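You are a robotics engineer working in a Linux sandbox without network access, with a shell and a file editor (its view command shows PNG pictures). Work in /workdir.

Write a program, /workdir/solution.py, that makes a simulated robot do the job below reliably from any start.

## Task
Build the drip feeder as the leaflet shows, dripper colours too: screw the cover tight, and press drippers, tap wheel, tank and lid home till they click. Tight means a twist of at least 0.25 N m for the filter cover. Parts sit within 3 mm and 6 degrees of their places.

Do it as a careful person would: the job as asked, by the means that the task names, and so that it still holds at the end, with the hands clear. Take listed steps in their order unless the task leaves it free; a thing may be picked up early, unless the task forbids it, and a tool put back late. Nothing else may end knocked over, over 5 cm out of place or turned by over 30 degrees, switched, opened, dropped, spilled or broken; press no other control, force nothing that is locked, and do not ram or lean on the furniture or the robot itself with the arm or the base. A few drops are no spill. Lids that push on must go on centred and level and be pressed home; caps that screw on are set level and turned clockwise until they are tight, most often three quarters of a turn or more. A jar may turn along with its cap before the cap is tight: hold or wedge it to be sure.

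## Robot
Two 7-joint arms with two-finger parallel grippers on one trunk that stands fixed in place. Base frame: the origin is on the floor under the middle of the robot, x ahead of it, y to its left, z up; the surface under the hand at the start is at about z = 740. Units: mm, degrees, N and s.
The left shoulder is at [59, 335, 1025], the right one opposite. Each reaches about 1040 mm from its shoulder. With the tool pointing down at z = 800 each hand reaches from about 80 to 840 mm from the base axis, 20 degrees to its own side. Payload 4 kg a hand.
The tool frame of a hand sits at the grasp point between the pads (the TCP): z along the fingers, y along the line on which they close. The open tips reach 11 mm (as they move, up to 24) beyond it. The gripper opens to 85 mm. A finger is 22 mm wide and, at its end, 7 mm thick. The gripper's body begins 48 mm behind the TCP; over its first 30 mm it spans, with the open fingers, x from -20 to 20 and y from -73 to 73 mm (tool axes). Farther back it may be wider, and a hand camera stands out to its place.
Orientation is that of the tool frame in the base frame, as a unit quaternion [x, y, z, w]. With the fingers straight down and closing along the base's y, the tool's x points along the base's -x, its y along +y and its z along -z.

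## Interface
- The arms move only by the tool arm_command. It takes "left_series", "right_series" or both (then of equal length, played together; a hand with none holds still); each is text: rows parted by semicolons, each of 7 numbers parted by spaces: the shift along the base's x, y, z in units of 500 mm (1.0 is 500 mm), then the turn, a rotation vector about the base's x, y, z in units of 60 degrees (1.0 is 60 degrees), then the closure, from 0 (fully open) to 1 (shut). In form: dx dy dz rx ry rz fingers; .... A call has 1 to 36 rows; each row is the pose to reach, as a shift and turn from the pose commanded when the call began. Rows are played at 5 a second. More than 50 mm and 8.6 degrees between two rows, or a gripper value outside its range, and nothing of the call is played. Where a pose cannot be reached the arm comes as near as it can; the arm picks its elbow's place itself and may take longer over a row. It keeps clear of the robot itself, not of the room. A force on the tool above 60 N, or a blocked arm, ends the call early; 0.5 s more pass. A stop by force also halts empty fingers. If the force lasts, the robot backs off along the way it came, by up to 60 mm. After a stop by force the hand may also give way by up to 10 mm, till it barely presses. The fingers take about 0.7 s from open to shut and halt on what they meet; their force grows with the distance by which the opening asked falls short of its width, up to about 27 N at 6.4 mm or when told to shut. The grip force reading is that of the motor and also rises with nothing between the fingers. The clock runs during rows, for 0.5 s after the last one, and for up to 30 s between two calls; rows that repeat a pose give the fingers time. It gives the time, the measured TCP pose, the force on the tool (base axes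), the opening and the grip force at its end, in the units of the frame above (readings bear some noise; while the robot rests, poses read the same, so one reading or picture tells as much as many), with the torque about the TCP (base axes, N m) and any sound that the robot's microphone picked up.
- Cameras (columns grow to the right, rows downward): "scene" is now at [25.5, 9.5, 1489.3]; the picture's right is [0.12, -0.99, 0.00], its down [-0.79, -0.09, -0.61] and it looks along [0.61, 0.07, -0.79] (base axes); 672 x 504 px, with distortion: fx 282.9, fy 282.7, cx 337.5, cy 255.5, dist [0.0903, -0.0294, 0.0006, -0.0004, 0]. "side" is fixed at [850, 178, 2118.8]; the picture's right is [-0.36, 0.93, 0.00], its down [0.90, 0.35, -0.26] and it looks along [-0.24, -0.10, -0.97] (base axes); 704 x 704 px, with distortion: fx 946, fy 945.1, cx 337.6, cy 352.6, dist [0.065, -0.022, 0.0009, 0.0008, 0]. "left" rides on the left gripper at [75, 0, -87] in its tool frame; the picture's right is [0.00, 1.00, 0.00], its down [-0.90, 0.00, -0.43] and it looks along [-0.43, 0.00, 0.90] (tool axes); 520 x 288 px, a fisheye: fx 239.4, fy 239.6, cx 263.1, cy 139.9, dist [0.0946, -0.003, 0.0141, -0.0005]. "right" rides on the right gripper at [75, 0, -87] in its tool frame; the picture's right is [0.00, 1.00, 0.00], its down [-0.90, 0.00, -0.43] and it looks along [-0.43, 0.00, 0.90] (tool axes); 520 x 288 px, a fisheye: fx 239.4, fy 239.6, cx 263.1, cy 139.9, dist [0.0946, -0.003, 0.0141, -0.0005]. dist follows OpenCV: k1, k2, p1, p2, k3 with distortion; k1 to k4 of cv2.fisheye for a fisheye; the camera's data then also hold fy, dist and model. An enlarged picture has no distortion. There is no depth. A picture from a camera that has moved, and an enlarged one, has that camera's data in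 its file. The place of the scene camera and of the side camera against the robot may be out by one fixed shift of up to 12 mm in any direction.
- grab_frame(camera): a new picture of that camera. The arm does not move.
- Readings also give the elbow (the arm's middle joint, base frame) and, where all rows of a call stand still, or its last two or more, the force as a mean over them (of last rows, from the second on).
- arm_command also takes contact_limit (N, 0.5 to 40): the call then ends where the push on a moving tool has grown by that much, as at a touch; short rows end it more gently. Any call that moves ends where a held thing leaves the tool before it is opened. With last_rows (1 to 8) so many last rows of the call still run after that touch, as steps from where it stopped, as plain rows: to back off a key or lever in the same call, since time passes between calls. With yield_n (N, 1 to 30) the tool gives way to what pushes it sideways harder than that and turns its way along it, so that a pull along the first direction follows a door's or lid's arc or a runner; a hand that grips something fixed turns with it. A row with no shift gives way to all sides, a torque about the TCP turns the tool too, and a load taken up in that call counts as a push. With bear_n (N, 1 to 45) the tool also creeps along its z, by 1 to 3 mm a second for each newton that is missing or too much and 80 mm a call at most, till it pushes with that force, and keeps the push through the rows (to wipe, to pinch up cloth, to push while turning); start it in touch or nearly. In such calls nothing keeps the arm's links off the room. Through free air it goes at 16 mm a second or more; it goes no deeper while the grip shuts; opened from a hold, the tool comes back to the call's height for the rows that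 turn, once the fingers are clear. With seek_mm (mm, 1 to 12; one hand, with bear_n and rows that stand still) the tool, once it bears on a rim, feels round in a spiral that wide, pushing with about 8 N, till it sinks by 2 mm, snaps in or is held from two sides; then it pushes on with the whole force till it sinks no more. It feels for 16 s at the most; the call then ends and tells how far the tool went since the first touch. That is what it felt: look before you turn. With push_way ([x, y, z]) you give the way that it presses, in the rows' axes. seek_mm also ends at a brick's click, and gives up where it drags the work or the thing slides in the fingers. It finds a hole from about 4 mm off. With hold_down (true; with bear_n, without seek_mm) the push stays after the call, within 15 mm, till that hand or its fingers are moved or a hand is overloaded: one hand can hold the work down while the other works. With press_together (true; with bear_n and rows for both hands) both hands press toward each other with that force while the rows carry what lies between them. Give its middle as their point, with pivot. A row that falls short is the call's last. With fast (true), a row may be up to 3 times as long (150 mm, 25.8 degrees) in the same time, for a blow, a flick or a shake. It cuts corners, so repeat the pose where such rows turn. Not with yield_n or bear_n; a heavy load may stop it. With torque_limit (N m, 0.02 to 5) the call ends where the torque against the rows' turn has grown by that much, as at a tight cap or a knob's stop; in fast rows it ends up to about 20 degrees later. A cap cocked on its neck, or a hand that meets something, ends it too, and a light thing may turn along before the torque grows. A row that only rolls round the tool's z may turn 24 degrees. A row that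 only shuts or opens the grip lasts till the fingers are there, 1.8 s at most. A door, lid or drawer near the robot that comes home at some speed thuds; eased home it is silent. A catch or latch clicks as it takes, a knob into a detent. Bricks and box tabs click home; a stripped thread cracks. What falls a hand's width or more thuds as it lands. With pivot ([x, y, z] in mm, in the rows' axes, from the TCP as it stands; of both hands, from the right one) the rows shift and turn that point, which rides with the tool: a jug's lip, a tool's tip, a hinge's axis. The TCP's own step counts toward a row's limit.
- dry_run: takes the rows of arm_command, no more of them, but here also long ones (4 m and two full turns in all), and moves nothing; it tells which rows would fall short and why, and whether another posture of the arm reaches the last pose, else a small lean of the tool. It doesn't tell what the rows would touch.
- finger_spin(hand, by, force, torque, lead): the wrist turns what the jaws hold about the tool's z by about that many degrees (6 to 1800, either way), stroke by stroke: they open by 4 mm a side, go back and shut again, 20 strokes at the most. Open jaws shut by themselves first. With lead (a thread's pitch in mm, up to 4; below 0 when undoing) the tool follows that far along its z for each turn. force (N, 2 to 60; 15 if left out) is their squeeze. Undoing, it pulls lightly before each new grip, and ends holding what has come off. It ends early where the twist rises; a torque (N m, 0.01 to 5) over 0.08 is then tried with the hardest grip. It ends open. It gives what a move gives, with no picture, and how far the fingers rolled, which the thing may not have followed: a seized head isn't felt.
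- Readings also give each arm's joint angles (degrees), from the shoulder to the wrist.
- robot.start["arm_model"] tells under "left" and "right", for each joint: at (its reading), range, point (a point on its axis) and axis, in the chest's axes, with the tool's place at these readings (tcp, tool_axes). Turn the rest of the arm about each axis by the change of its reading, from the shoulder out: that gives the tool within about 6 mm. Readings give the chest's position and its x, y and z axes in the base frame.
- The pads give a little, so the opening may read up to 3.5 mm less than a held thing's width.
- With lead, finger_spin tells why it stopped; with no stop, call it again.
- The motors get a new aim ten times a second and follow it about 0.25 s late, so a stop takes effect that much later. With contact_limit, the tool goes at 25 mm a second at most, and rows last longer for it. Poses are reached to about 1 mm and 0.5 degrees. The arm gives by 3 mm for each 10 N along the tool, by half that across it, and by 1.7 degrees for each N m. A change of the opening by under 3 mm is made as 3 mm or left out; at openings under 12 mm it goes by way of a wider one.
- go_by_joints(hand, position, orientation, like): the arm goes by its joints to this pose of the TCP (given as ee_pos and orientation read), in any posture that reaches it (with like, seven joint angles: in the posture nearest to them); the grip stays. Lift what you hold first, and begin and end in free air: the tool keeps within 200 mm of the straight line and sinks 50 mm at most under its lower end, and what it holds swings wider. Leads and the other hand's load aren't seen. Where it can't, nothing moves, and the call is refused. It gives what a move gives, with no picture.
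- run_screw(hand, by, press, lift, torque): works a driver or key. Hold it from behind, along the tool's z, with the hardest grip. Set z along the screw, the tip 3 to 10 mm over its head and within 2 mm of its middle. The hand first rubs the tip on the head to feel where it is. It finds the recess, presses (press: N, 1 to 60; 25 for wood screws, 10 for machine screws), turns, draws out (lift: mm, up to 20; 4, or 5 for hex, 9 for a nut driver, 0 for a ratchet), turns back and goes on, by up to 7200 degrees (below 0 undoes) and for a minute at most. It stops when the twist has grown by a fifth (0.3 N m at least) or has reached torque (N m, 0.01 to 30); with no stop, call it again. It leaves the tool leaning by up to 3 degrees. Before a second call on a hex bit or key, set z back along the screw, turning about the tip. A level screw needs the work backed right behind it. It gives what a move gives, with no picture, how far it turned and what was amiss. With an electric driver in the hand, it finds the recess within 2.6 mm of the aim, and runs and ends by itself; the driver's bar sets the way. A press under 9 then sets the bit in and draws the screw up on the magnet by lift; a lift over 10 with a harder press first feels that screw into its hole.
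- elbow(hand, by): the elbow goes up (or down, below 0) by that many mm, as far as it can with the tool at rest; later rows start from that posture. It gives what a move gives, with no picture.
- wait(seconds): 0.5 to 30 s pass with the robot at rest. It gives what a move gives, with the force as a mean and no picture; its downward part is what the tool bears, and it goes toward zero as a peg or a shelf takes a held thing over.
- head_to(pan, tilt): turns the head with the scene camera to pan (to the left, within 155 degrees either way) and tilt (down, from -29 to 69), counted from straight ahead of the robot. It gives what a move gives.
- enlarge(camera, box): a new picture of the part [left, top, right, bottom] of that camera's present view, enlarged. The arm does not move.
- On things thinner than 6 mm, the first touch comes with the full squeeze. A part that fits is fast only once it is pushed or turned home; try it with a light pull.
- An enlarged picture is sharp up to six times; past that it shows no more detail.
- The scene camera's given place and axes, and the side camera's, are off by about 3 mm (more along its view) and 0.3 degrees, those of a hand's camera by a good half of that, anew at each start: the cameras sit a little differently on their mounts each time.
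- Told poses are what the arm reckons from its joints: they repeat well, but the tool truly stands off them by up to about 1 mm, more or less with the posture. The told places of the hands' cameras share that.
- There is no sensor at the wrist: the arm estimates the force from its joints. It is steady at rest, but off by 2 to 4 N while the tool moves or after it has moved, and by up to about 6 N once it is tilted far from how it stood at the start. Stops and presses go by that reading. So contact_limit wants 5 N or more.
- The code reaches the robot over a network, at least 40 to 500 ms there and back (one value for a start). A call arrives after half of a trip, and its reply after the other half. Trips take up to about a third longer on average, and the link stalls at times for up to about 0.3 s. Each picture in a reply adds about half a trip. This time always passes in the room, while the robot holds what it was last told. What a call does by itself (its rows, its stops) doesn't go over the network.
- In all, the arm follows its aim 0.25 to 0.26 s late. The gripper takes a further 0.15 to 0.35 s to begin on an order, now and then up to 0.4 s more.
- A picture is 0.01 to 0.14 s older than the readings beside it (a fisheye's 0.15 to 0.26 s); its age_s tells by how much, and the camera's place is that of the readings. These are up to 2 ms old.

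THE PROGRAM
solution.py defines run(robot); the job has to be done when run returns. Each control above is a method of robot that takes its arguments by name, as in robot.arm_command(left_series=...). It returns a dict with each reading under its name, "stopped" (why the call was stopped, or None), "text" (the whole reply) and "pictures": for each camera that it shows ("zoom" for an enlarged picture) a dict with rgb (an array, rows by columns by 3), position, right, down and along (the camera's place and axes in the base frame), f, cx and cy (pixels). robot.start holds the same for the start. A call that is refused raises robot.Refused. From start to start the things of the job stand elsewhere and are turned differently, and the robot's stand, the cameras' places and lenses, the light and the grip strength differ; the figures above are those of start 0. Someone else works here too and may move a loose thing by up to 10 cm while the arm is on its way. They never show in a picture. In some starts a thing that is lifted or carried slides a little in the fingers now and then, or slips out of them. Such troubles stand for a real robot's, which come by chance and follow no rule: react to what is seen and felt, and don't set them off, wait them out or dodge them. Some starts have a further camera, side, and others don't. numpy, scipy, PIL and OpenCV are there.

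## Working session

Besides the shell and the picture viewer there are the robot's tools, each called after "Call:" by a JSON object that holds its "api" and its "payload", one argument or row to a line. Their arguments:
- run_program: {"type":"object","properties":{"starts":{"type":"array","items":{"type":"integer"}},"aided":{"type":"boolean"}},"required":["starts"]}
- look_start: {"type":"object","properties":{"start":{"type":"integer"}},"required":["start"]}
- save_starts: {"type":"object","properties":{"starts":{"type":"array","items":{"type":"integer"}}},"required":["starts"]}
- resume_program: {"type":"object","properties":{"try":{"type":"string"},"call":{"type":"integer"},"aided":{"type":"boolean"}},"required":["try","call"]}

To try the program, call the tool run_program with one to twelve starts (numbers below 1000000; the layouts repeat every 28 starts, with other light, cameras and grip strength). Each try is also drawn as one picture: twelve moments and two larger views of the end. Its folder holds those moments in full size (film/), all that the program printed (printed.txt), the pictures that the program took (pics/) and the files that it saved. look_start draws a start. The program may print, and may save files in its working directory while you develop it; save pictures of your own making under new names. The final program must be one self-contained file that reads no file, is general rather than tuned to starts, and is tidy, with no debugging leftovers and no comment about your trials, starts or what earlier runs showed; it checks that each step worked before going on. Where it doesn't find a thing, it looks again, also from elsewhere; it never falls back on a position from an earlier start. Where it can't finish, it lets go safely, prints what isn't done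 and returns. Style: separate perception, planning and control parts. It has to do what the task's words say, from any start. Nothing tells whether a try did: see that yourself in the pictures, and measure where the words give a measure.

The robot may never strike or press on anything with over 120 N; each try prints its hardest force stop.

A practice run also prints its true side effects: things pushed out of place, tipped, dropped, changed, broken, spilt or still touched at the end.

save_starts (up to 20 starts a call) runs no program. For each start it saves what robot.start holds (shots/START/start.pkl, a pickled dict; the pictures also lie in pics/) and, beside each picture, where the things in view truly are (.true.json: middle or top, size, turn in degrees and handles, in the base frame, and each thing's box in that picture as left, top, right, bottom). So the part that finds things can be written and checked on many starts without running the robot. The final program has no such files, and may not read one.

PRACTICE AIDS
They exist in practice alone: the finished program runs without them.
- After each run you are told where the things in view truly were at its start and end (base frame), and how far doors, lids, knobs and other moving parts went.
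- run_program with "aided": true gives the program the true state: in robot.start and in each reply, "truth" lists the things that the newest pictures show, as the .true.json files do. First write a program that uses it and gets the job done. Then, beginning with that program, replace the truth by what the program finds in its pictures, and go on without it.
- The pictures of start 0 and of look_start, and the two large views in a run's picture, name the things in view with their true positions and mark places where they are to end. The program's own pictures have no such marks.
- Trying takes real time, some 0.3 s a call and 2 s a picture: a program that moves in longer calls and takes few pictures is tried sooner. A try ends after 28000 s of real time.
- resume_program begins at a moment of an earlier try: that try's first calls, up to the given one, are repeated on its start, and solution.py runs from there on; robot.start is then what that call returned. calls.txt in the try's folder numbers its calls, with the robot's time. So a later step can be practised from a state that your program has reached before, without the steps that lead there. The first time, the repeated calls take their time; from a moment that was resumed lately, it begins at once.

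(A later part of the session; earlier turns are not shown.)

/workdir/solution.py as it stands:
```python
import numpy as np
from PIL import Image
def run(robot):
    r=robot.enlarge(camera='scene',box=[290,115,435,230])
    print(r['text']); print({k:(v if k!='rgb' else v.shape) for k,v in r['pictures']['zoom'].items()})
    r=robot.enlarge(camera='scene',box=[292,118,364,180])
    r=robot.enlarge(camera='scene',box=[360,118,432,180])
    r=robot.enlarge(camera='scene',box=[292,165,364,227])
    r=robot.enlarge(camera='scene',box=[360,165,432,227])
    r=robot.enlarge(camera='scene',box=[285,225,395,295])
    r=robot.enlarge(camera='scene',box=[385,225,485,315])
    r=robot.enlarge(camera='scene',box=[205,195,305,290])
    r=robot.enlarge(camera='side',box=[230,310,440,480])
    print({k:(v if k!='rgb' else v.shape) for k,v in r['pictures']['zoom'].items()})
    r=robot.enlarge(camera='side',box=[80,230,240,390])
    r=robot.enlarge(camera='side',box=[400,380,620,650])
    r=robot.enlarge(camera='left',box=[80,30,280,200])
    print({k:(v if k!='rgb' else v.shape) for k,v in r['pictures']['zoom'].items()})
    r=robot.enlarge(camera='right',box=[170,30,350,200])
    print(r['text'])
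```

View /workdir/runs/003_start0/pics/001_zoom.png

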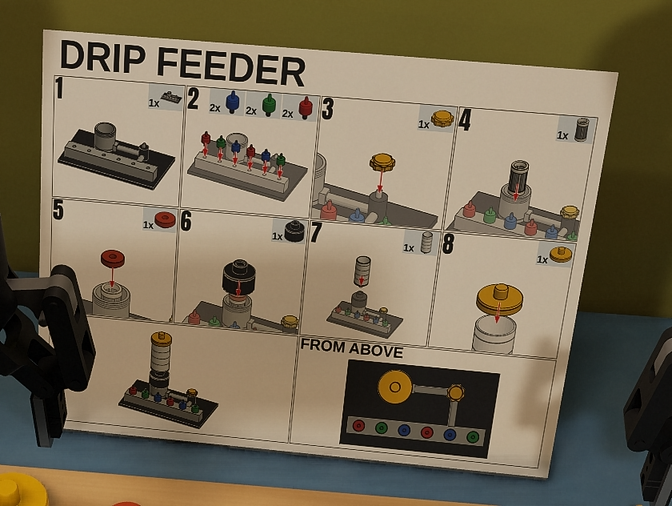

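View /workdir/runs/003_start0/pics/002_zoom.png

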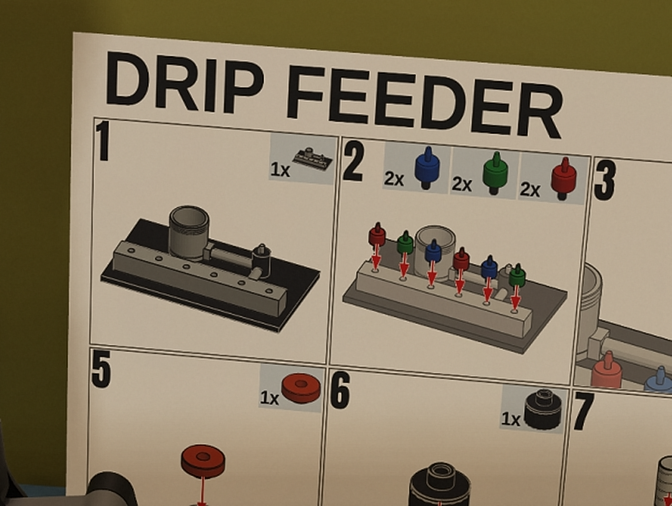

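View /workdir/runs/003_start0/pics/006_zoom.png

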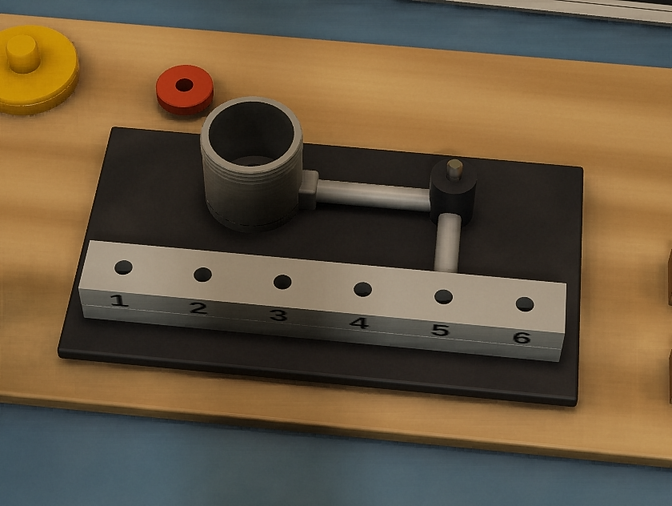

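View /workdir/runs/003_start0/pics/007_zoom.png

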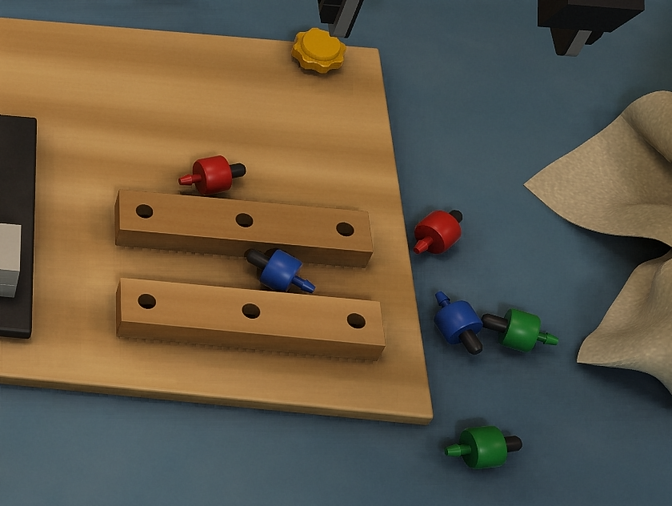

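View /workdir/runs/003_start0/pics/008_zoom.png

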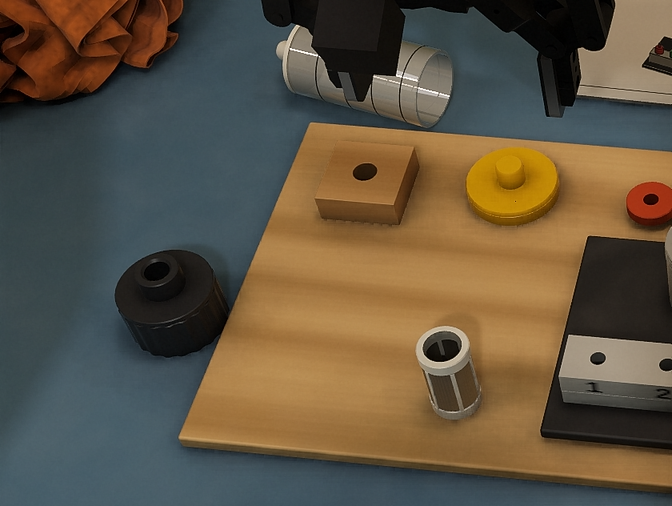

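View /workdir/runs/003_start0/pics/011_zoom.png

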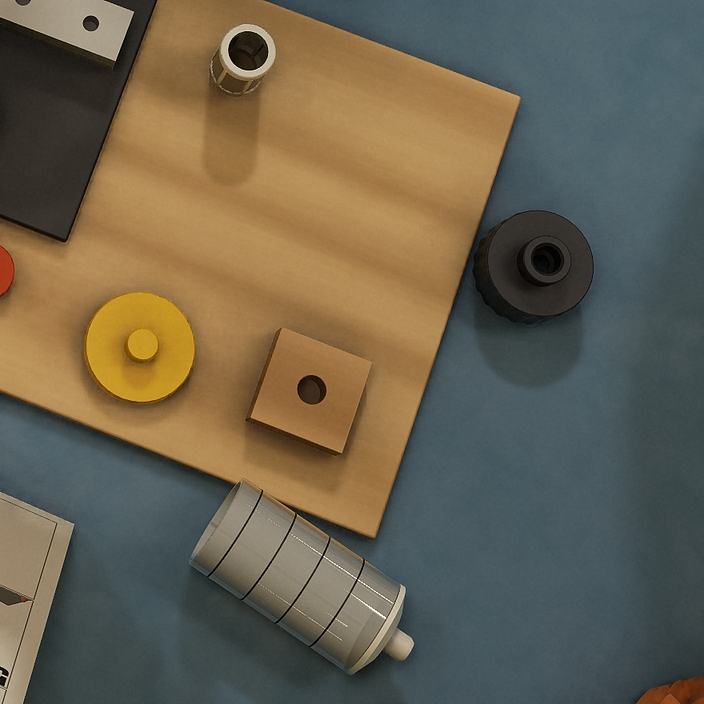

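```bash
cd /workdir; cat > tmp/mont.py <<'E'
import sys,cv2,numpy as np
def mont(ims,cols,w=None):
    if w: ims=[cv2.resize(i,(w,int(i.shape[0]*w/i.shape[1])),interpolation=cv2.INTER_AREA) for i in ims]
    H=max(i.shape[0] for i in ims);W=max(i.shape[1] for i in ims)
    rows=(len(ims)+cols-1)//cols
    o=np.zeros((rows*H,cols*W,3),np.uint8)
    for k,i in enumerate(ims):
        o[k//cols*H:k//cols*H+i.shape[0],k%cols*W:k%cols*W+i.shape[1]]=i
    return o
if __name__=='__main__':
    out=sys.argv[1];cols=int(sys.argv[2]);w=int(sys.argv[3])
    cv2.imwrite(out,mont([cv2.imread(f) for f in sys.argv[4:]],cols,w or None))
E
python3 - <<'E'
import sys; sys.path.insert(0,'tmp')
from mont import *
ims=[cv2.imread(f'shots/{s}/pics/000_scene.png')[60:380,100:600] for s in range(28)]
cv2.imwrite('tmp/m1.png',mont(ims[:12],3))
cv2.imwrite('tmp/m2.png',mont(ims[12:],4,420))
E
```

```text
(no output)
```

View /workdir/tmp/m1.png

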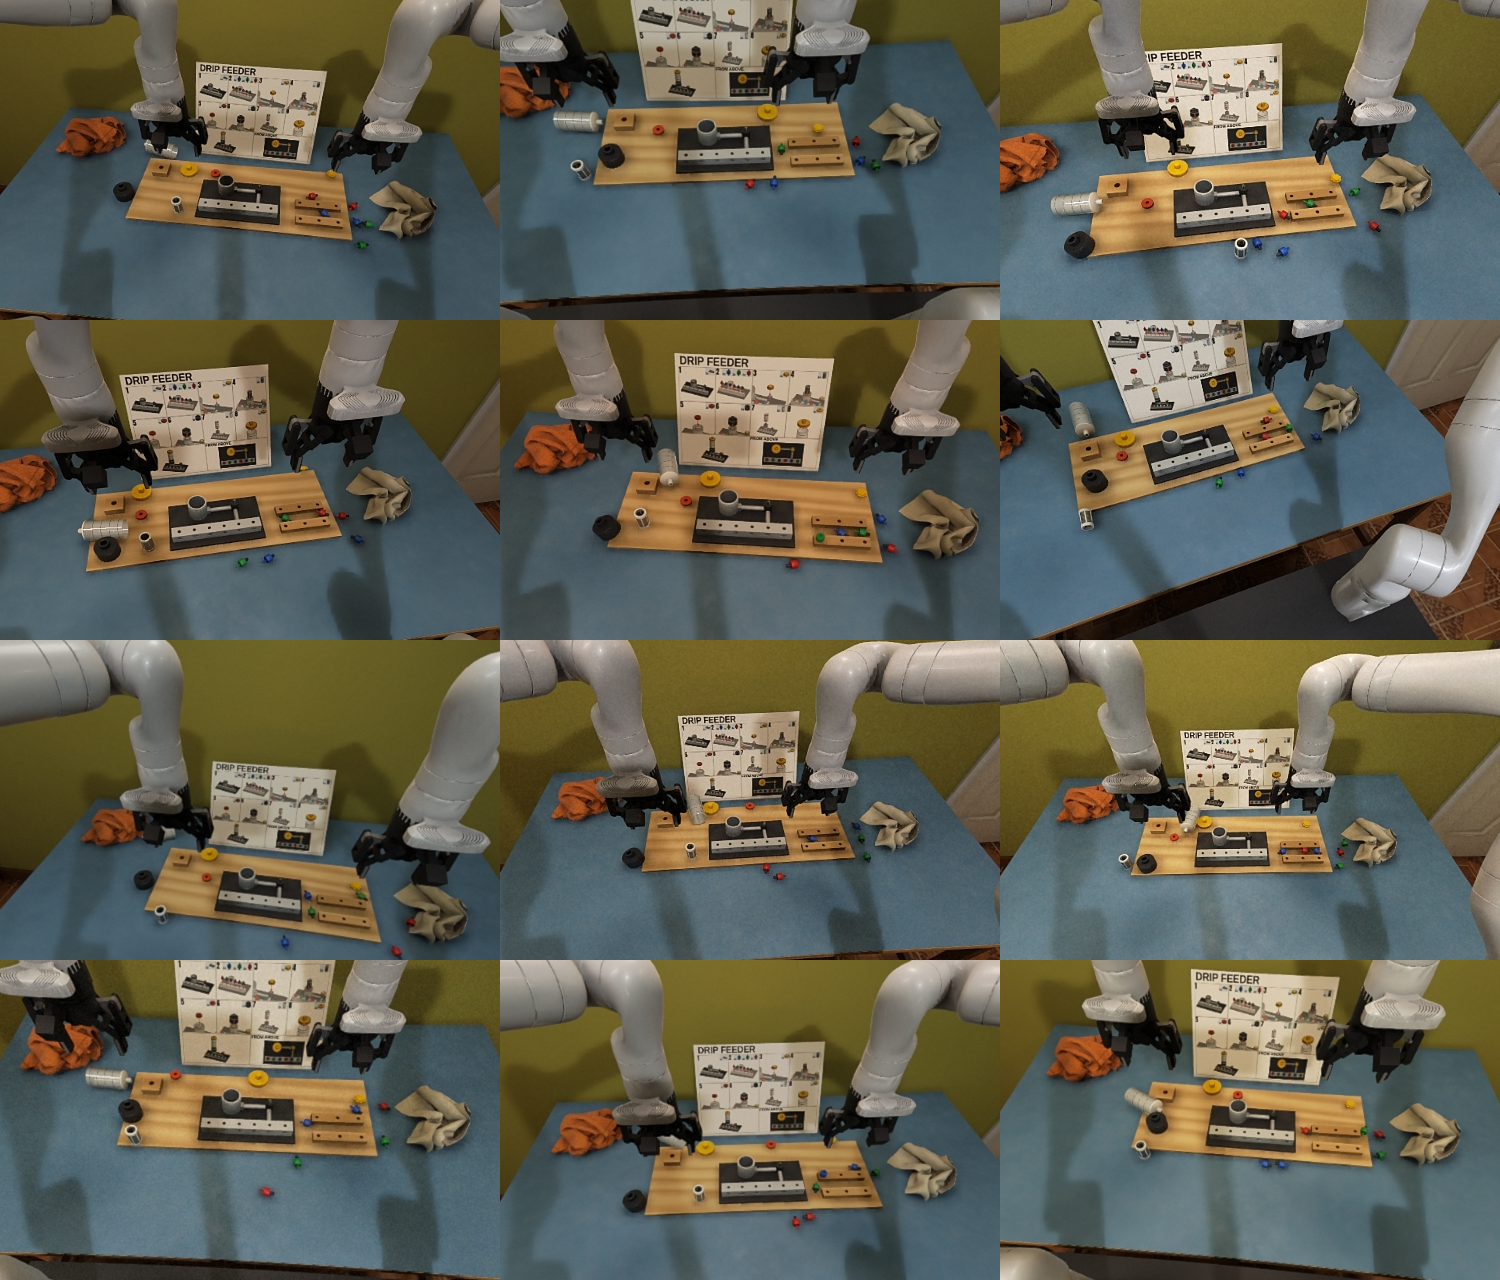

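View /workdir/tmp/m2.png

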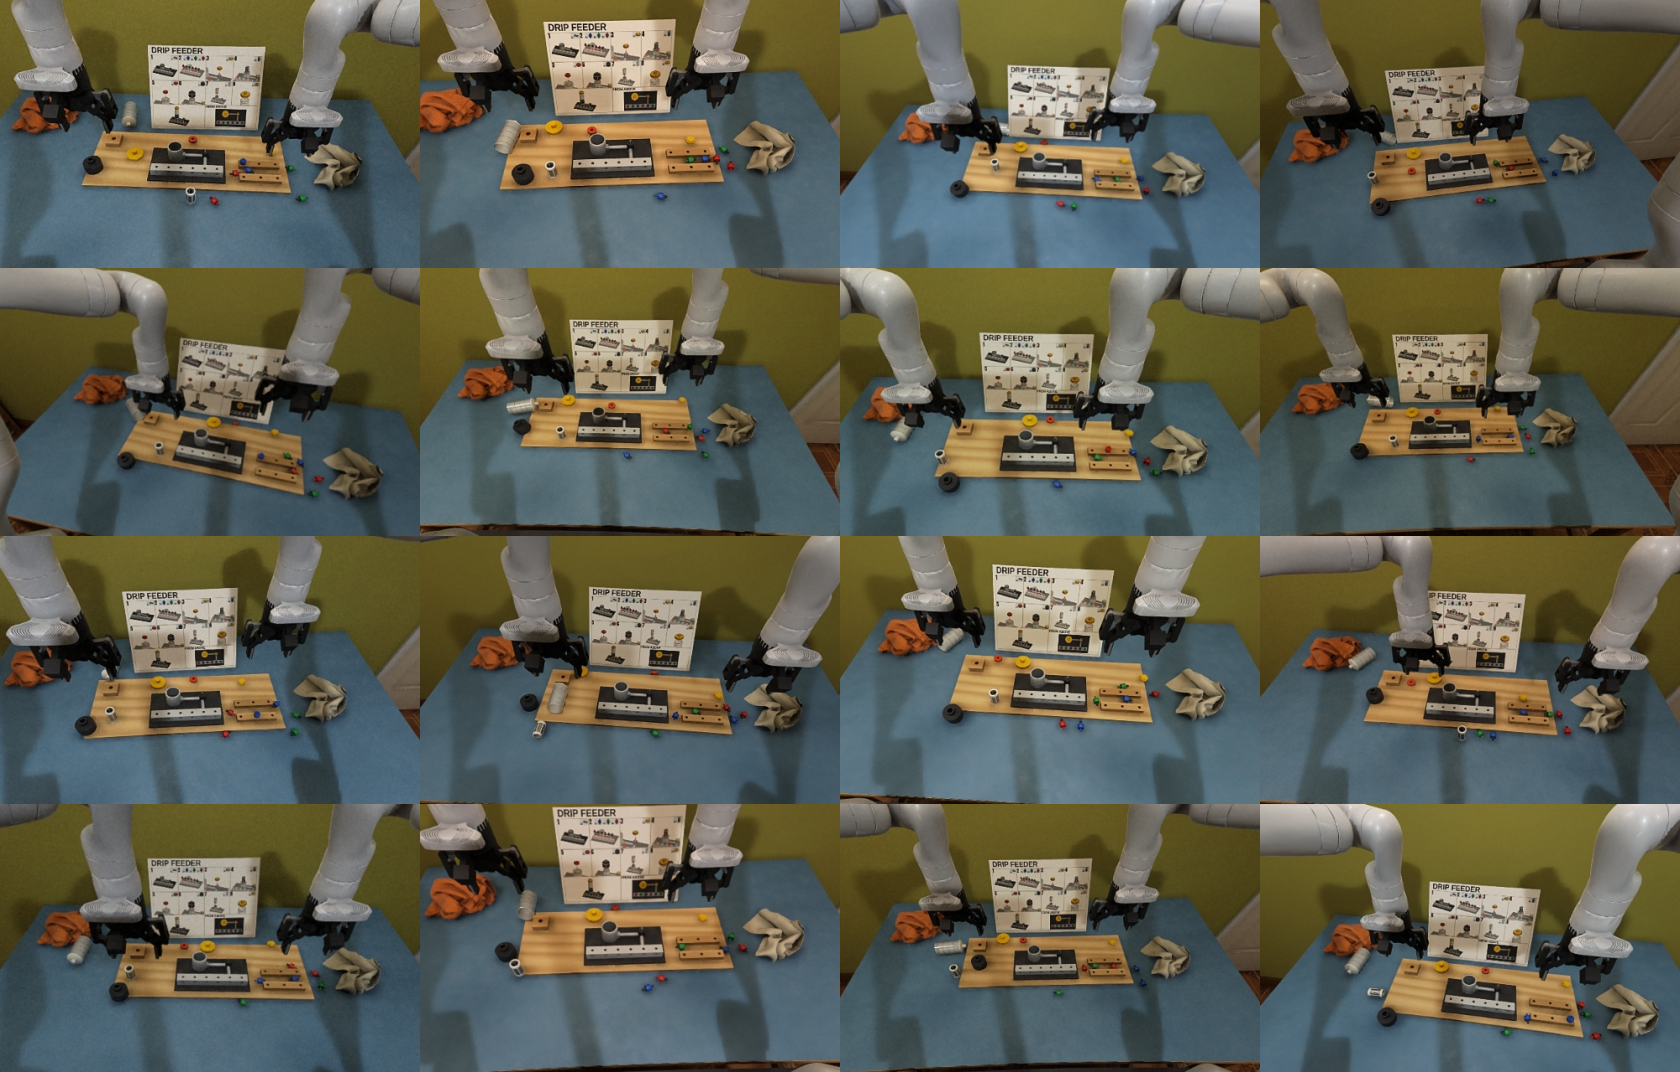

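```bash
cd /workdir; cat > tmp/lib0.py <<'E'
import numpy as np, time, pickle
from scipy.spatial.transform import Rotation as Rot
def down(yaw=0,tilt=0):
    # tilt>0: tool z leans toward horizontal direction yaw (camera goes ... ) 
    R0=np.array([[-1,0,0],[0,1,0],[0,0,-1.]])
    return Rot.from_euler('z',yaw,degrees=True).as_matrix()@Rot.from_euler('y',-tilt,degrees=True).as_matrix()@R0
def q(R): return Rot.from_matrix(R).as_quat().tolist()
def show(r):
    print({k:v for k,v in r.items() if k not in('pictures','text','truth')}); print(r['text']); print(list(r.get('pictures',{})))
E
cat tmp/lib0.py > solution.py; cat >> solution.py <<'E'
def run(robot):
    t=time.time()
    r=robot.arm_command(left_series='0 0.05 0 0 0 0 0;0 0.1 0 0 0 0 0')
    show(r); print(time.time()-t); t=time.time()
    r=robot.dry_run(left_series='0 0.05 0 0 0 0 0;1.5 0.1 0 0 0 0 0')
    show(r); print(time.time()-t); t=time.time()
    r=robot.go_by_joints(hand='right',position=[600,0,880],orientation=q(down(0)))
    show(r); print(time.time()-t); t=time.time()
    r=robot.grab_frame(camera='right')
    show(r); print(time.time()-t); t=time.time()
    r=robot.enlarge(camera='right',box=[160,100,360,288])
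    show(r); print(time.time()-t); t=time.time()
    r=robot.enlarge(camera='right',box=[230,130,300,200])
    r=robot.enlarge(camera='scene',box=[330,80,500,280])
    r=robot.enlarge(camera='side',box=[150,250,450,550])
    r=robot.wait(seconds=0.5)
    show(r); print(time.time()-t); t=time.time()
    r=robot.head_to(pan=0,tilt=50)
    show(r); print(time.time()-t); t=time.time()
    print(robot.start.get('truth'))
E
```

```text
(no output)
```

Call:
{"api": "run_program", "payload": {
  "starts": [0],
  "aided": true
}}

```text
start 0: the program ran to its end; ended at 8 s after 10 calls; force stops 0; side effects: none; picture: runs/004_start0/film.png
truly, at the start (base frame, mm): filter screen middle [505.0, 245.0, 776.0], turned -90.0 degrees; orange seal middle [663.0, 154.0, 756.0], turned -94.0 degrees; filter cover middle [551.0, 433.0, 764.0], turned -61.0 degrees; feed tank middle [756.0, 373.0, 767.0], turned 77.0 degrees; tank lid middle [671.0, 247.0, 763.0], turned 83.0 degrees; tap wheel middle [706.0, -240.0, 757.0], turned -21.0 degrees; red dripper middle [599.0, -170.0, 760.0], turned 17.0 degrees; green dripper middle [519.0, -332.0, 750.0], turned 75.0 degrees; blue dripper middle [536.0, -204.0, 760.0], turned -28.0 degrees; red dripper middle [581.0, -297.0, 750.0], turned -133.0 degrees; blue dripper middle [521.0, -300.0, 750.0], turned -66.0 degrees; green dripper middle [445.0, -302.0, 750.0], turned -76.0 degrees; feeder base middle [557.0, 60.0, 780.0], turned -90.0 degrees; plywood board middle [590.0, 60.0, 755.0], turned -90.0 degrees; straining cloth middle [570.0, -451.0, 760.0], its own corners [[536.0, -395.0, 741.0], [521.0, -495.0, 741.0], [592.0, -530.0, 741.0], [628.0, -355.0, 741.0]], 29% lying open; drip feeder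 leaflet middle [861.0, 35.0, 873.0], turned -92.0 degrees
truly, at the end (base frame, mm): filter screen middle [505.0, 245.0, 776.0], turned -90.0 degrees; orange seal middle [663.0, 154.0, 756.0], turned -94.0 degrees; filter cover middle [551.0, 433.0, 764.0], turned -61.0 degrees; feed tank middle [756.0, 373.0, 767.0], turned 77.0 degrees; tank lid middle [671.0, 247.0, 763.0], turned 83.0 degrees; tap wheel middle [706.0, -240.0, 757.0], turned -21.0 degrees; red dripper middle [599.0, -170.0, 760.0], turned 17.0 degrees; green dripper middle [519.0, -332.0, 750.0], turned 75.0 degrees; blue dripper middle [536.0, -204.0, 760.0], turned -28.0 degrees; red dripper middle [581.0, -297.0, 750.0], turned -133.0 degrees; blue dripper middle [521.0, -300.0, 750.0], turned -66.0 degrees; green dripper middle [445.0, -302.0, 750.0], turned -76.0 degrees; feeder base middle [557.0, 60.0, 780.0], turned -90.0 degrees; plywood board middle [590.0, 60.0, 755.0], turned -90.0 degrees; drip feeder leaflet middle [861.0, 35.0, 873.0], turned -92.0 degrees
 [0.1, 50.0]
[]
0.7692441940307617
[{'name': 'filter screen', 'centre': [505.0, 245.0, 776.0], 'size': [30.0, 30.0, 52.0], 'yaw': -90.0, 'tilt': 0, 'foot_top_z': [750.0, 802.0]}, {'name': 'orange seal', 'centre': [663.0, 154.0, 756.0], 'size': [32.0, 32.0, 13.0], 'yaw': -94.0, 'tilt': 0, 'foot_top_z': [750.0, 763.0]}, {'name': 'filter cover', 'centre': [551.0, 433.0, 764.0], 'size': [59.0, 59.0, 49.0], 'yaw': -61.0, 'tilt': 0, 'foot_top_z': [740.0, 789.0]}, {'name': 'feed tank', 'centre': [756.0, 373.0, 767.0], 'size': [54.0, 54.0, 119.0], 'yaw': 77.0, 'tilt': 90, 'foot_top_z': [740.0, 794.0]}, {'name': 'tank lid', 'centre': [671.0, 247.0, 763.0], 'size': [60.0, 60.0, 26.0], 'yaw': 83.0, 'tilt': 0, 'foot_top_z': [750.0, 776.0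]}, {'name': 'tap wheel', 'centre': [706.0, -240.0, 757.0], 'size': [32.0, 32.0, 14.0], 'yaw': -21.0, 'tilt': 0, 'foot_top_z': [750.0, 764.0]}, {'name': 'red dripper', 'centre': [599.0, -170.0, 760.0], 'size': [21.0, 21.0, 39.0], 'yaw': 17.0, 'tilt': 90, 'foot_top_z': [750.0, 771.0]}, {'name': 'green dripper', 'centre': [519.0, -332.0, 750.0], 'size': [21.0, 21.0, 39.0], 'yaw': 75.0, 'tilt': 90, 'foot_top_z': [740.0, 761.0]}, {'name': 'blue dripper', 'centre': [536.0, -204.0, 760.0], 'size': [21.0, 21.0, 39.0], 'yaw': -28.0, 'tilt': 90, 'foot_top_z': [750.0, 771.0]}, {'name': 'red dripper', 'centre': [581.0, -297.0, 750.0], 'size': [21.0, 21.0, 39.0], 'yaw': -133.0, 'tilt': 90, 'foot_top_z': [737.0, 763.0]}, {'name': 'blue dripper', 'centre': [521.0, -300.0, 750.0], 'size': [21.0, 21.0, 39.0], 'yaw': -66.0, 'tilt': 90, 'foot_top_z': [737.0, 763.0]}, {'name': 'green dripper', 'centre': [445.0, -302.0, 750.0], 'size': [21.0, 21.0, 39.0], 'yaw': -76.0, 'tilt': 90, 'foot_top_z': [740.0, 761.0]}, {'name': 'feeder base', 'centre': [557.0, 60.0, 780.0], 'size': [260.0, 150.0, 60.0], 'yaw': -90.0, 'tilt': 0, 'foot_top_z': [750.0, 810.0]}, {'name': 'plywood board', 'centre': [590.0, 60.0, 755.0], 'size': [680.0, 260.0, 30.0], 'yaw': -90.0, 'tilt': 0, 'foot_top_z': [740.0, 770.0]}, {'name': 'straining cloth', 'centre': [570.0, -451.0, 760.0], 'corners': [[507.0, -363.0, 743.0], [521.0, -495.0, 741.0], [670.0, -508.0, 741.0], [628.0, -355.0, 741.0]], 'top_z': 808.0, 'own_corners': [[536.0, -395.0, 741.0], [521.0, -495.0, 741.0], [592.0, -530.0, 741.0], [628.0, -355.0, 741.0]], 'lies_open': 0.29}, {'name': 'drip feeder leaflet', 'centre': [861.0, 35.0, 873.0], 'size': [420.0, 193.0, 265.0], 'yaw': -92.0, 'tilt': 0, 'foot_top_z': [740.0, 1005.0]}]
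```

```bash
cd /workdir; d=$(ls -d runs/* | tail -1); ls $d/pics; cat $d/calls.txt; grep -v "^\(left\|right\|chest\|head\)" $d/printed.txt | cut -c1-700 | head -60
```

```text
000_left.json
000_left.png
000_right.json
000_right.png
000_scene.json
000_scene.png
000_side.json
000_side.png
004_right.json
004_right.png
005_zoom.json
005_zoom.png
006_zoom.json
006_zoom.png
007_zoom.json
007_zoom.png
008_zoom.json
008_zoom.png
1 1.0 s arm_command
2 1.2 s dry_run
3 4.0 s go_by_joints
4 4.1 s grab_frame
5 4.3 s enlarge
6 4.6 s enlarge
7 4.8 s enlarge
8 5.0 s enlarge
9 6.3 s wait
10 7.5 s head_to
{'stopped': None, 'time': 1.0, 'left_ee_pos': [503.8, 252.3, 1011.3], 'left_orientation': [0.001, 1.0, -0.002, 0.0], 'left_wrist_force': [-0.5, 0.7, -1.1], 'left_torque': [-0.01, -0.08, 0.03], 'left_opening': 85.2, 'left_grasp_force': 0.1, 'left_joint angles': [-23.5, 30.1, -53.2, 85.6, 24.3, 76.4, 148.3], 'left_elbow': [245.9, 418.9, 1391.2], 'right_ee_pos': [499.5, -213.5, 1005.4], 'right_orientation': [0.0, 1.0, 0.0, 0.001], 'right_wrist_force': [0.0, -0.6, 0.1], 'right_torque': [0.07, 0.04, 0.0], 'right_opening': 85.2, 'right_grasp_force': 0.0, 'right_joint angles': [-19.3, 32.0, -55.9, 85.5, 26.8, 76.6, 141.3], 'right_elbow': [264.1, -410.0, 1384.0], "left joints allow a turn about the 
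time: 1.0
[]
0.9257106781005859
{'stopped': None, 'left hand would fall short': 'row 2 (row 2: joint 4, 7 at its end (1 is at the shoulder); short by 522.0 mm and 0.0 degrees; no clear posture reaches the last pose from here)'}
[]
0.5814416408538818
{'stopped': None, 'time': 4.0, 'left_ee_pos': [504.3, 252.4, 1011.3], 'left_orientation': [0.0, 1.0, 0.0, 0.0], 'left_wrist_force': [0.2, 1.9, -1.0], 'left_torque': [-0.13, 0.11, 0.01], 'left_opening': 85.2, 'left_grasp_force': 0.0, 'left_joint angles': [-23.3, 30.1, -53.1, 85.5, 24.4, 76.5, 148.2], 'left_elbow': [247.1, 419.1, 1391.1], 'right_ee_pos': [599.8, -0.0, 879.9], 'right_orientation': [0.002, 1.0, 0.002, -0.002], 'right_wrist_force': [0.2, -0.6, 0.0], 'right_torque': [0.11, 0.1, 0.01], 'right_opening': 85.2, 'right_grasp_force': 0.1, 'right_joint angles': [21.0, 54.9, -26.2, 54.3, 21.7, 74.9, 137.1], 'right_elbow': [381.9, -213.1, 1268.9], 'chest position': [-0.1, -0.1, 1024.9], 'c
time: 4.0
[]
2.4699933528900146
{'stopped': None, 'taken': ''}
taken
['right']
0.954336404800415
{'stopped': None, '2.25 times; it has an f, cx and cy of its own': ''}
2.25 times; it has an f, cx and cy of its own
['zoom']
0.8383224010467529
{'stopped': None, 'time': 6.3, 'left_ee_pos': [504.3, 252.3, 1011.3], 'left_orientation': [0.0, 1.0, 0.0, 0.0], 'left_wrist_force': [0.2, 1.9, -1.0], 'left_mean force': [0.18, 1.84, -0.98], 'left_torque': [-0.11, 0.1, 0.01], 'left_opening': 85.2, 'left_grasp_force': 0.0, 'left_joint angles': [-23.2, 30.1, -53.1, 85.5, 24.4, 76.5, 148.2], 'left_elbow': [247.1, 419.1, 1391.1], 'right_ee_pos': [599.8, -0.2, 879.9], 'right_orientation': [0.002, 1.0, 0.002, -0.002], 'right_wrist_force': [0.2, -0.6, -0.1], 'right_mean force': [0.14, -0.6, -0.18], 'right_torque': [0.13, 0.1, 0.01], 'right_opening': 85.2, 'right_grasp_force':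 0.0, 'right_joint angles': [21.0, 54.9, -26.3, 54.3, 21.7, 74.9, 137.1], '
time: 6.3
[]
3.8790390491485596
{'stopped': None, 'time': 7.5, 'left_ee_pos': [504.3, 252.3, 1011.3], 'left_orientation': [0.0, 1.0, 0.0, 0.0], 'left_wrist_force': [0.1, 1.8, -1.0], 'left_torque': [-0.11, 0.09, 0.01], 'left_opening': 85.2, 'left_grasp_force': 0.0, 'left_joint angles': [-23.2, 30.1, -53.1, 85.5, 24.4, 76.5, 148.2], 'left_elbow': [247.1, 419.1, 1391.1], 'right_ee_pos': [599.8, -0.1, 879.9], 'right_orientation': [0.002, 1.0, 0.002, -0.002], 'right_wrist_force': [0.2, -0.6, -0.2], 'right_torque': [0.12, 0.11, 0.01], 'right_opening': 85.2, 'right_grasp_force': 0.1, 'right_joint angles': [21.0, 54.9, -26.3, 54.3, 21.7, 74.9, 137.1], 'right_elbow': [381.9, -213.1, 1268.9], 'chest position': [-0.1, -0.1, 1024.9], 
time: 7.5
[]
0.7692441940307617
[{'name': 'filter screen', 'centre': [505.0, 245.0, 776.0], 'size': [30.0, 30.0, 52.0], 'yaw': -90.0, 'tilt': 0, 'foot_top_z': [750.0, 802.0]}, {'name': 'orange seal', 'centre': [663.0, 154.0, 756.0], 'size': [32.0, 32.0, 13.0], 'yaw': -94.0, 'tilt': 0, 'foot_top_z': [750.0, 763.0]}, {'name': 'filter cover', 'centre': [551.0, 433.0, 764.0], 'size': [59.0, 59.0, 49.0], 'yaw': -61.0, 'tilt': 0, 'foot_top_z': [740.0, 789.0]}, {'name': 'feed tank', 'centre': [756.0, 373.0, 767.0], 'size': [54.0, 54.0, 119.0], 'yaw': 77.0, 'tilt': 90, 'foot_top_z': [740.0, 794.0]}, {'name': 'tank lid', 'centre': [671.0, 247.0, 763.0], 'size': [60.0, 60.0, 26.0], 'yaw': 83.0, 'tilt': 0, 'foot_top_z': [750.0, 776.0
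```

```bash
cd /workdir; d=runs/004_start0; head -c 1800 $d/printed.txt | tail -c 1200; grep -o "^.*joints allow.*$" $d/printed.txt | tail -2 | cut -c1-300; python3 tmp/mont.py tmp/m1.png 2 0 $d/pics/004_right.png $d/pics/005_zoom.png $d/pics/007_zoom.png $d/pics/006_zoom.png
```

```text
.5, 26.8, 76.6, 141.3], 'right_elbow': [264.1, -410.0, 1384.0], "left joints allow a turn about the tool's z of": [60.0, -360.0], 'chest position': [-0.1, -0.2, 1024.9], 'chest axes': [[1.0, 0.0, 0.0], [0.0, 1.0, 0.0], [0.0, 0.0, 1.0]], 'head pan, tilt': [6.7, 52.3]}
time: 1.0
left_ee_pos: [503.8, 252.3, 1011.3]
left_orientation: [0.001, 1.0, -0.002, 0.0]
left_wrist_force: [-0.5, 0.7, -1.1]
left_torque: [-0.01, -0.08, 0.03]
left_opening: 85.2
left_grasp_force: 0.1
left_joint angles: [-23.5, 30.1, -53.2, 85.6, 24.3, 76.4, 148.3]
left_elbow: [245.9, 418.9, 1391.2]
right_ee_pos: [499.5, -213.5, 1005.4]
right_orientation: [0.0, 1.0, 0.0, 0.001]
right_wrist_force: [0.0, -0.6, 0.1]
right_torque: [0.07, 0.04, 0.0]
right_opening: 85.2
right_grasp_force: 0.0
right_joint angles: [-19.3, 32.0, -55.9, 85.5, 26.8, 76.6, 141.3]
right_elbow: [264.1, -410.0, 1384.0]
left joints allow a turn about the tool's z of: [60.0, -360.0]
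chest position: [-0.1, -0.2, 1024.9]
chest axes: [[1.0, 0.0, 0.0], [0.0, 1.0, 0.0], [0.0, 0.0, 1.0]]
head pan, tilt: [6.7, 52.3]
[]
0.9257106781005859
{'stopped': None, 'left hand would fall short': 'row 2 (row 2: joint 4, 7 at its end (1 is at the shoulder); short by 522.0{'stopped': None, 'time': 1.0, 'left_ee_pos': [503.8, 252.3, 1011.3], 'left_orientation': [0.001, 1.0, -0.002, 0.0], 'left_wrist_force': [-0.5, 0.7, -1.1], 'left_torque': [-0.01, -0.08, 0.03], 'left_opening': 85.2, 'left_grasp_force': 0.1, 'left_joint angles': [-23.5, 30.1, -53.2, 85.6, 24.3, 76.4, 
left joints allow a turn about the tool's z of: [60.0, -360.0]
```

View /workdir/tmp/m1.png

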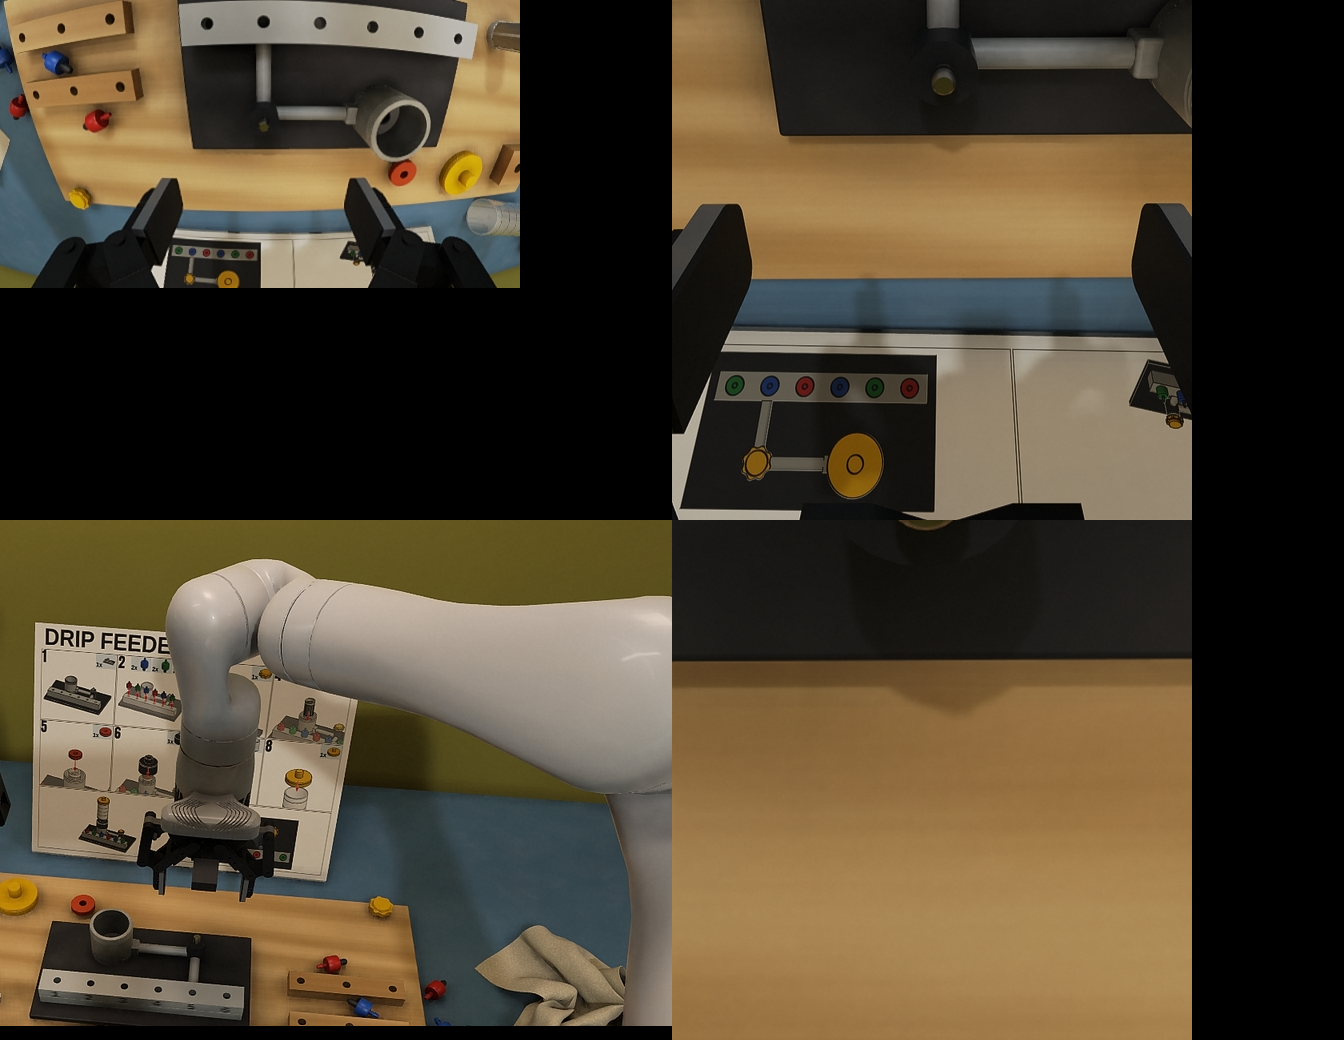

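```bash
cd /workdir; cat >> tmp/lib0.py <<'E'
CAM_P=np.array([75.,0,-87]); 
CAM_R=np.array([[0,1,0],[-.9035,0,-.4286],[-.4286,0,.9035]]).T
def fish(pc):
    r=np.hypot(pc[0],pc[1]); th=np.arctan2(r,pc[2]); d=th*(1+.0946*th**2-.003*th**4+.0141*th**6)
    return np.array([263.1,139.9])+239.5*d*pc[:2]/max(r,1e-9)
def look(robot,hand,pt,yaw,elev,dist,span):
    """camera looks at pt, heading yaw, elev deg below horizontal"""
    pt=np.array(pt,float)
    R=down(yaw,90-elev-25.4)
    if elev<64: R=down(yaw,90-elev+25.4)@np.diag([-1,-1,1.])
    Rc=R@CAM_R; c=pt-Rc[:,2]*dist
    p=c-R@CAM_P
    try:
        r=robot.go_by_joints(hand=hand,position=p.tolist(),orientation=q(R))
    except robot.Refused as e:
        print('refused',pt,yaw,elev,e); return
    r=robot.wait(seconds=0.5)
    h=span/dist*239.5/2
    r=robot.enlarge(camera=hand,box=[263-h,140-h,263+h,140+h])
    print('ok',pt,yaw,elev,p.round())
E
cat tmp/lib0.py > solution.py; cat >> solution.py <<'E'
def run(robot):
    look(robot,'right',[585,0,800],0,90,170,50)
    look(robot,'right',[585,0,790],0,65,170,60)
    look(robot,'right',[599,-170,760],0,90,170,55)
    look(robot,'right',[706,-240,760],0,90,170,55)
    look(robot,'right',[535,-190,760],0,90,250,200)
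    look(robot,'right',[599,-170,760],0,45,250,70)
    look(robot,'right',[706,-240,760],0,45,250,60)
    look(robot,'right',[585,0,785],30,40,270,70)
    look(robot,'right',[585,95,790],30,40,270,90)
    look(robot,'right',[510,60,780],30,40,320,290)
    robot.go_by_joints(hand='right',position=[500,-300,1000],orientation=q(down(0)))
    look(robot,'left',[585,95,800],0,90,200,80)
    look(robot,'left',[557,60,780],0,90,330,290)
    look(robot,'left',[505,245,790],0,90,200,60)
    look(robot,'left',[663,154,760],0,90,200,60)
    look(robot,'left',[671,247,760],0,90,200,80)
    look(robot,'left',[551,433,780],0,90,200,80)
    look(robot,'left',[756,373,767],0,90,250,150)
    look(robot,'left',[505,245,776],0,40,270,80)
    look(robot,'left',[663,154,757],-30,45,270,60)
    look(robot,'left',[671,247,760],0,40,270,80)
    look(robot,'left',[551,433,765],0,40,270,90)
E
```

```text
(no output)
```

Call:
{"api": "run_program", "payload": {
  "starts": [0]
}}

```text
start 0: the program ran to its end; ended at 52 s after 38 calls; force stops 0; side effects: none; picture: runs/005_start0/film.png
truly, at the start (base frame, mm): filter screen middle [505.0, 245.0, 776.0], turned -90.0 degrees; orange seal middle [663.0, 154.0, 756.0], turned -94.0 degrees; filter cover middle [551.0, 433.0, 764.0], turned -61.0 degrees; feed tank middle [756.0, 373.0, 767.0], turned 77.0 degrees; tank lid middle [671.0, 247.0, 763.0], turned 83.0 degrees; tap wheel middle [706.0, -240.0, 757.0], turned -21.0 degrees; red dripper middle [599.0, -170.0, 760.0], turned 17.0 degrees; green dripper middle [519.0, -332.0, 750.0], turned 75.0 degrees; blue dripper middle [536.0, -204.0, 760.0], turned -28.0 degrees; red dripper middle [581.0, -297.0, 750.0], turned -133.0 degrees; blue dripper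 middle [521.0, -300.0, 750.0], turned -66.0 degrees; green dripper middle [445.0, -302.0, 750.0], turned -76.0 degrees; feeder base middle [557.0, 60.0, 780.0], turned -90.0 degrees; plywood board middle [590.0, 60.0, 755.0], turned -90.0 degrees; straining cloth middle [570.0, -451.0, 760.0], its own corners [[536.0, -395.0, 741.0], [521.0, -495.0, 741.0], [592.0, -530.0, 741.0], [628.0, -355.0, 741.0]], 29% lying open; drip feeder leaflet middle [861.0, 35.0, 873.0], turned -92.0 degrees
truly, at the end (base frame, mm): filter screen middle [505.0, 245.0, 776.0], turned -90.0 degrees; orange seal middle [663.0, 154.0, 756.0], turned -93.0 degrees; filter cover middle [551.0, 433.0, 764.0], turned -61.0 degrees; feed tank middle [756.0, 373.0, 767.0], turned 77.0 degrees; tank lid middle [596.0, 187.0, 774.0], turned 145.0 degrees; tap wheel middle [706.0, -240.0, 757.0], turned -21.0 degrees; red dripper middle [636.0, -217.0, 761.0], turned 31.0 degrees; green dripper middle [519.0, -332.0, 750.0], turned 75.0 degrees; blue dripper middle [538.0, -205.0, 760.0], turned -30.0 degrees; red dripper middle [581.0, -297.0, 750.0], turned -133.0 degrees; blue dripper middle [521.0, -300.0, 750.0], turned -66.0 degrees; green dripper middle [445.0, -302.0, 750.0], turned -76.0 degrees; feeder base middle [556.0, 60.0, 780.0], turned -90.0 degrees; plywood board middle [590.0, 60.0, 755.0], turned -90.0 degrees; straining cloth middle [570.0, -451.0, 760.0], its own corners [[536.0, -395.0, 741.0], [521.0, -495.0, 741.0], [592.0, -530.0, 741.0], [628.0, -355.0, 741.0]], 29% lying open; drip feeder leaflet middle [861.0, 35.0, 873.0], turned -92.0 degrees
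refused [585.   0. 800.] 0 90 it found no way there; nothing moved
ok [585.   0. 790.] 0 65 [588.   0. 857.]
ok [ 599. -170.  760.] 0 90 [ 629. -170.  819.]
refused [ 706. -240.  760.] 0 90 it found no way there; nothing moved
ok [ 535. -190.  760.] 0 90 [ 566. -190.  899.]
refused [ 599. -170.  760.] 0 45 it found no way there; nothing moved
ok [ 706. -240.  760.] 0 45 [ 586. -240.  837.]
refused [585.   0. 785.] 30 40 it found no way there; nothing moved
ok [585.  95. 790.] 30 40 [462.  24. 869.]
refused [510.  60. 780.] 30 40 it found no way there; nothing moved
refused [585.  95. 800.] 0 90 it found no way there; nothing moved
refused [557.  60. 780.] 0 90 it found no way there; nothing moved
ok [505. 245. 790.] 0 90 [536. 245. 879.]
refused [663. 154. 760.] 0 90 it found no way there; nothing moved
refused [671. 247. 760.] 0 90 it found no way there; nothing moved
ok [551. 433. 780.] 0 90 [582. 433. 869.]
refused [756. 373. 767.] 0 90 it found no way there; nothing moved
refused [505. 245. 776.] 0 40 it found no way there; nothing moved
ok [663. 154. 757.] -30 45 [547. 221. 848.]
refused [671. 247. 760.] 0 40 it found no way there; nothing moved
refused [551. 433. 765.] 0 40 it found no way there; nothing moved
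```

```bash
cd /workdir; d=$(ls -d runs/* | tail -1); ls $d/pics | grep zoom.png | tr '\n' ' '; tail -1 $d/calls.txt; f=($d/pics/*zoom.png); python3 tmp/mont.py tmp/m1.png 3 0 ${f[@]:0:9};  python3 tmp/mont.py tmp/m2.png 4 440 ${f[@]:9:12}
```

```text
004_zoom.png 008_zoom.png 013_zoom.png 018_zoom.png 023_zoom.png 031_zoom.png 037_zoom.png 043_zoom.png 25 52.0 s enlargeTraceback (most recent call last):
  File "/workdir/tmp/mont.py", line 12, in <module>
    cv2.imwrite(out,mont([cv2.imread(f) for f in sys.argv[4:]],cols,w or None))
                    ~~~~^^^^^^^^^^^^^^^^^^^^^^^^^^^^^^^^^^^^^^^^^^^^^^^^^^^^^^
  File "/workdir/tmp/mont.py", line 4, in mont
    H=max(i.shape[0] for i in ims);W=max(i.shape[1] for i in ims)
ValueError: max() iterable argument is empty
```

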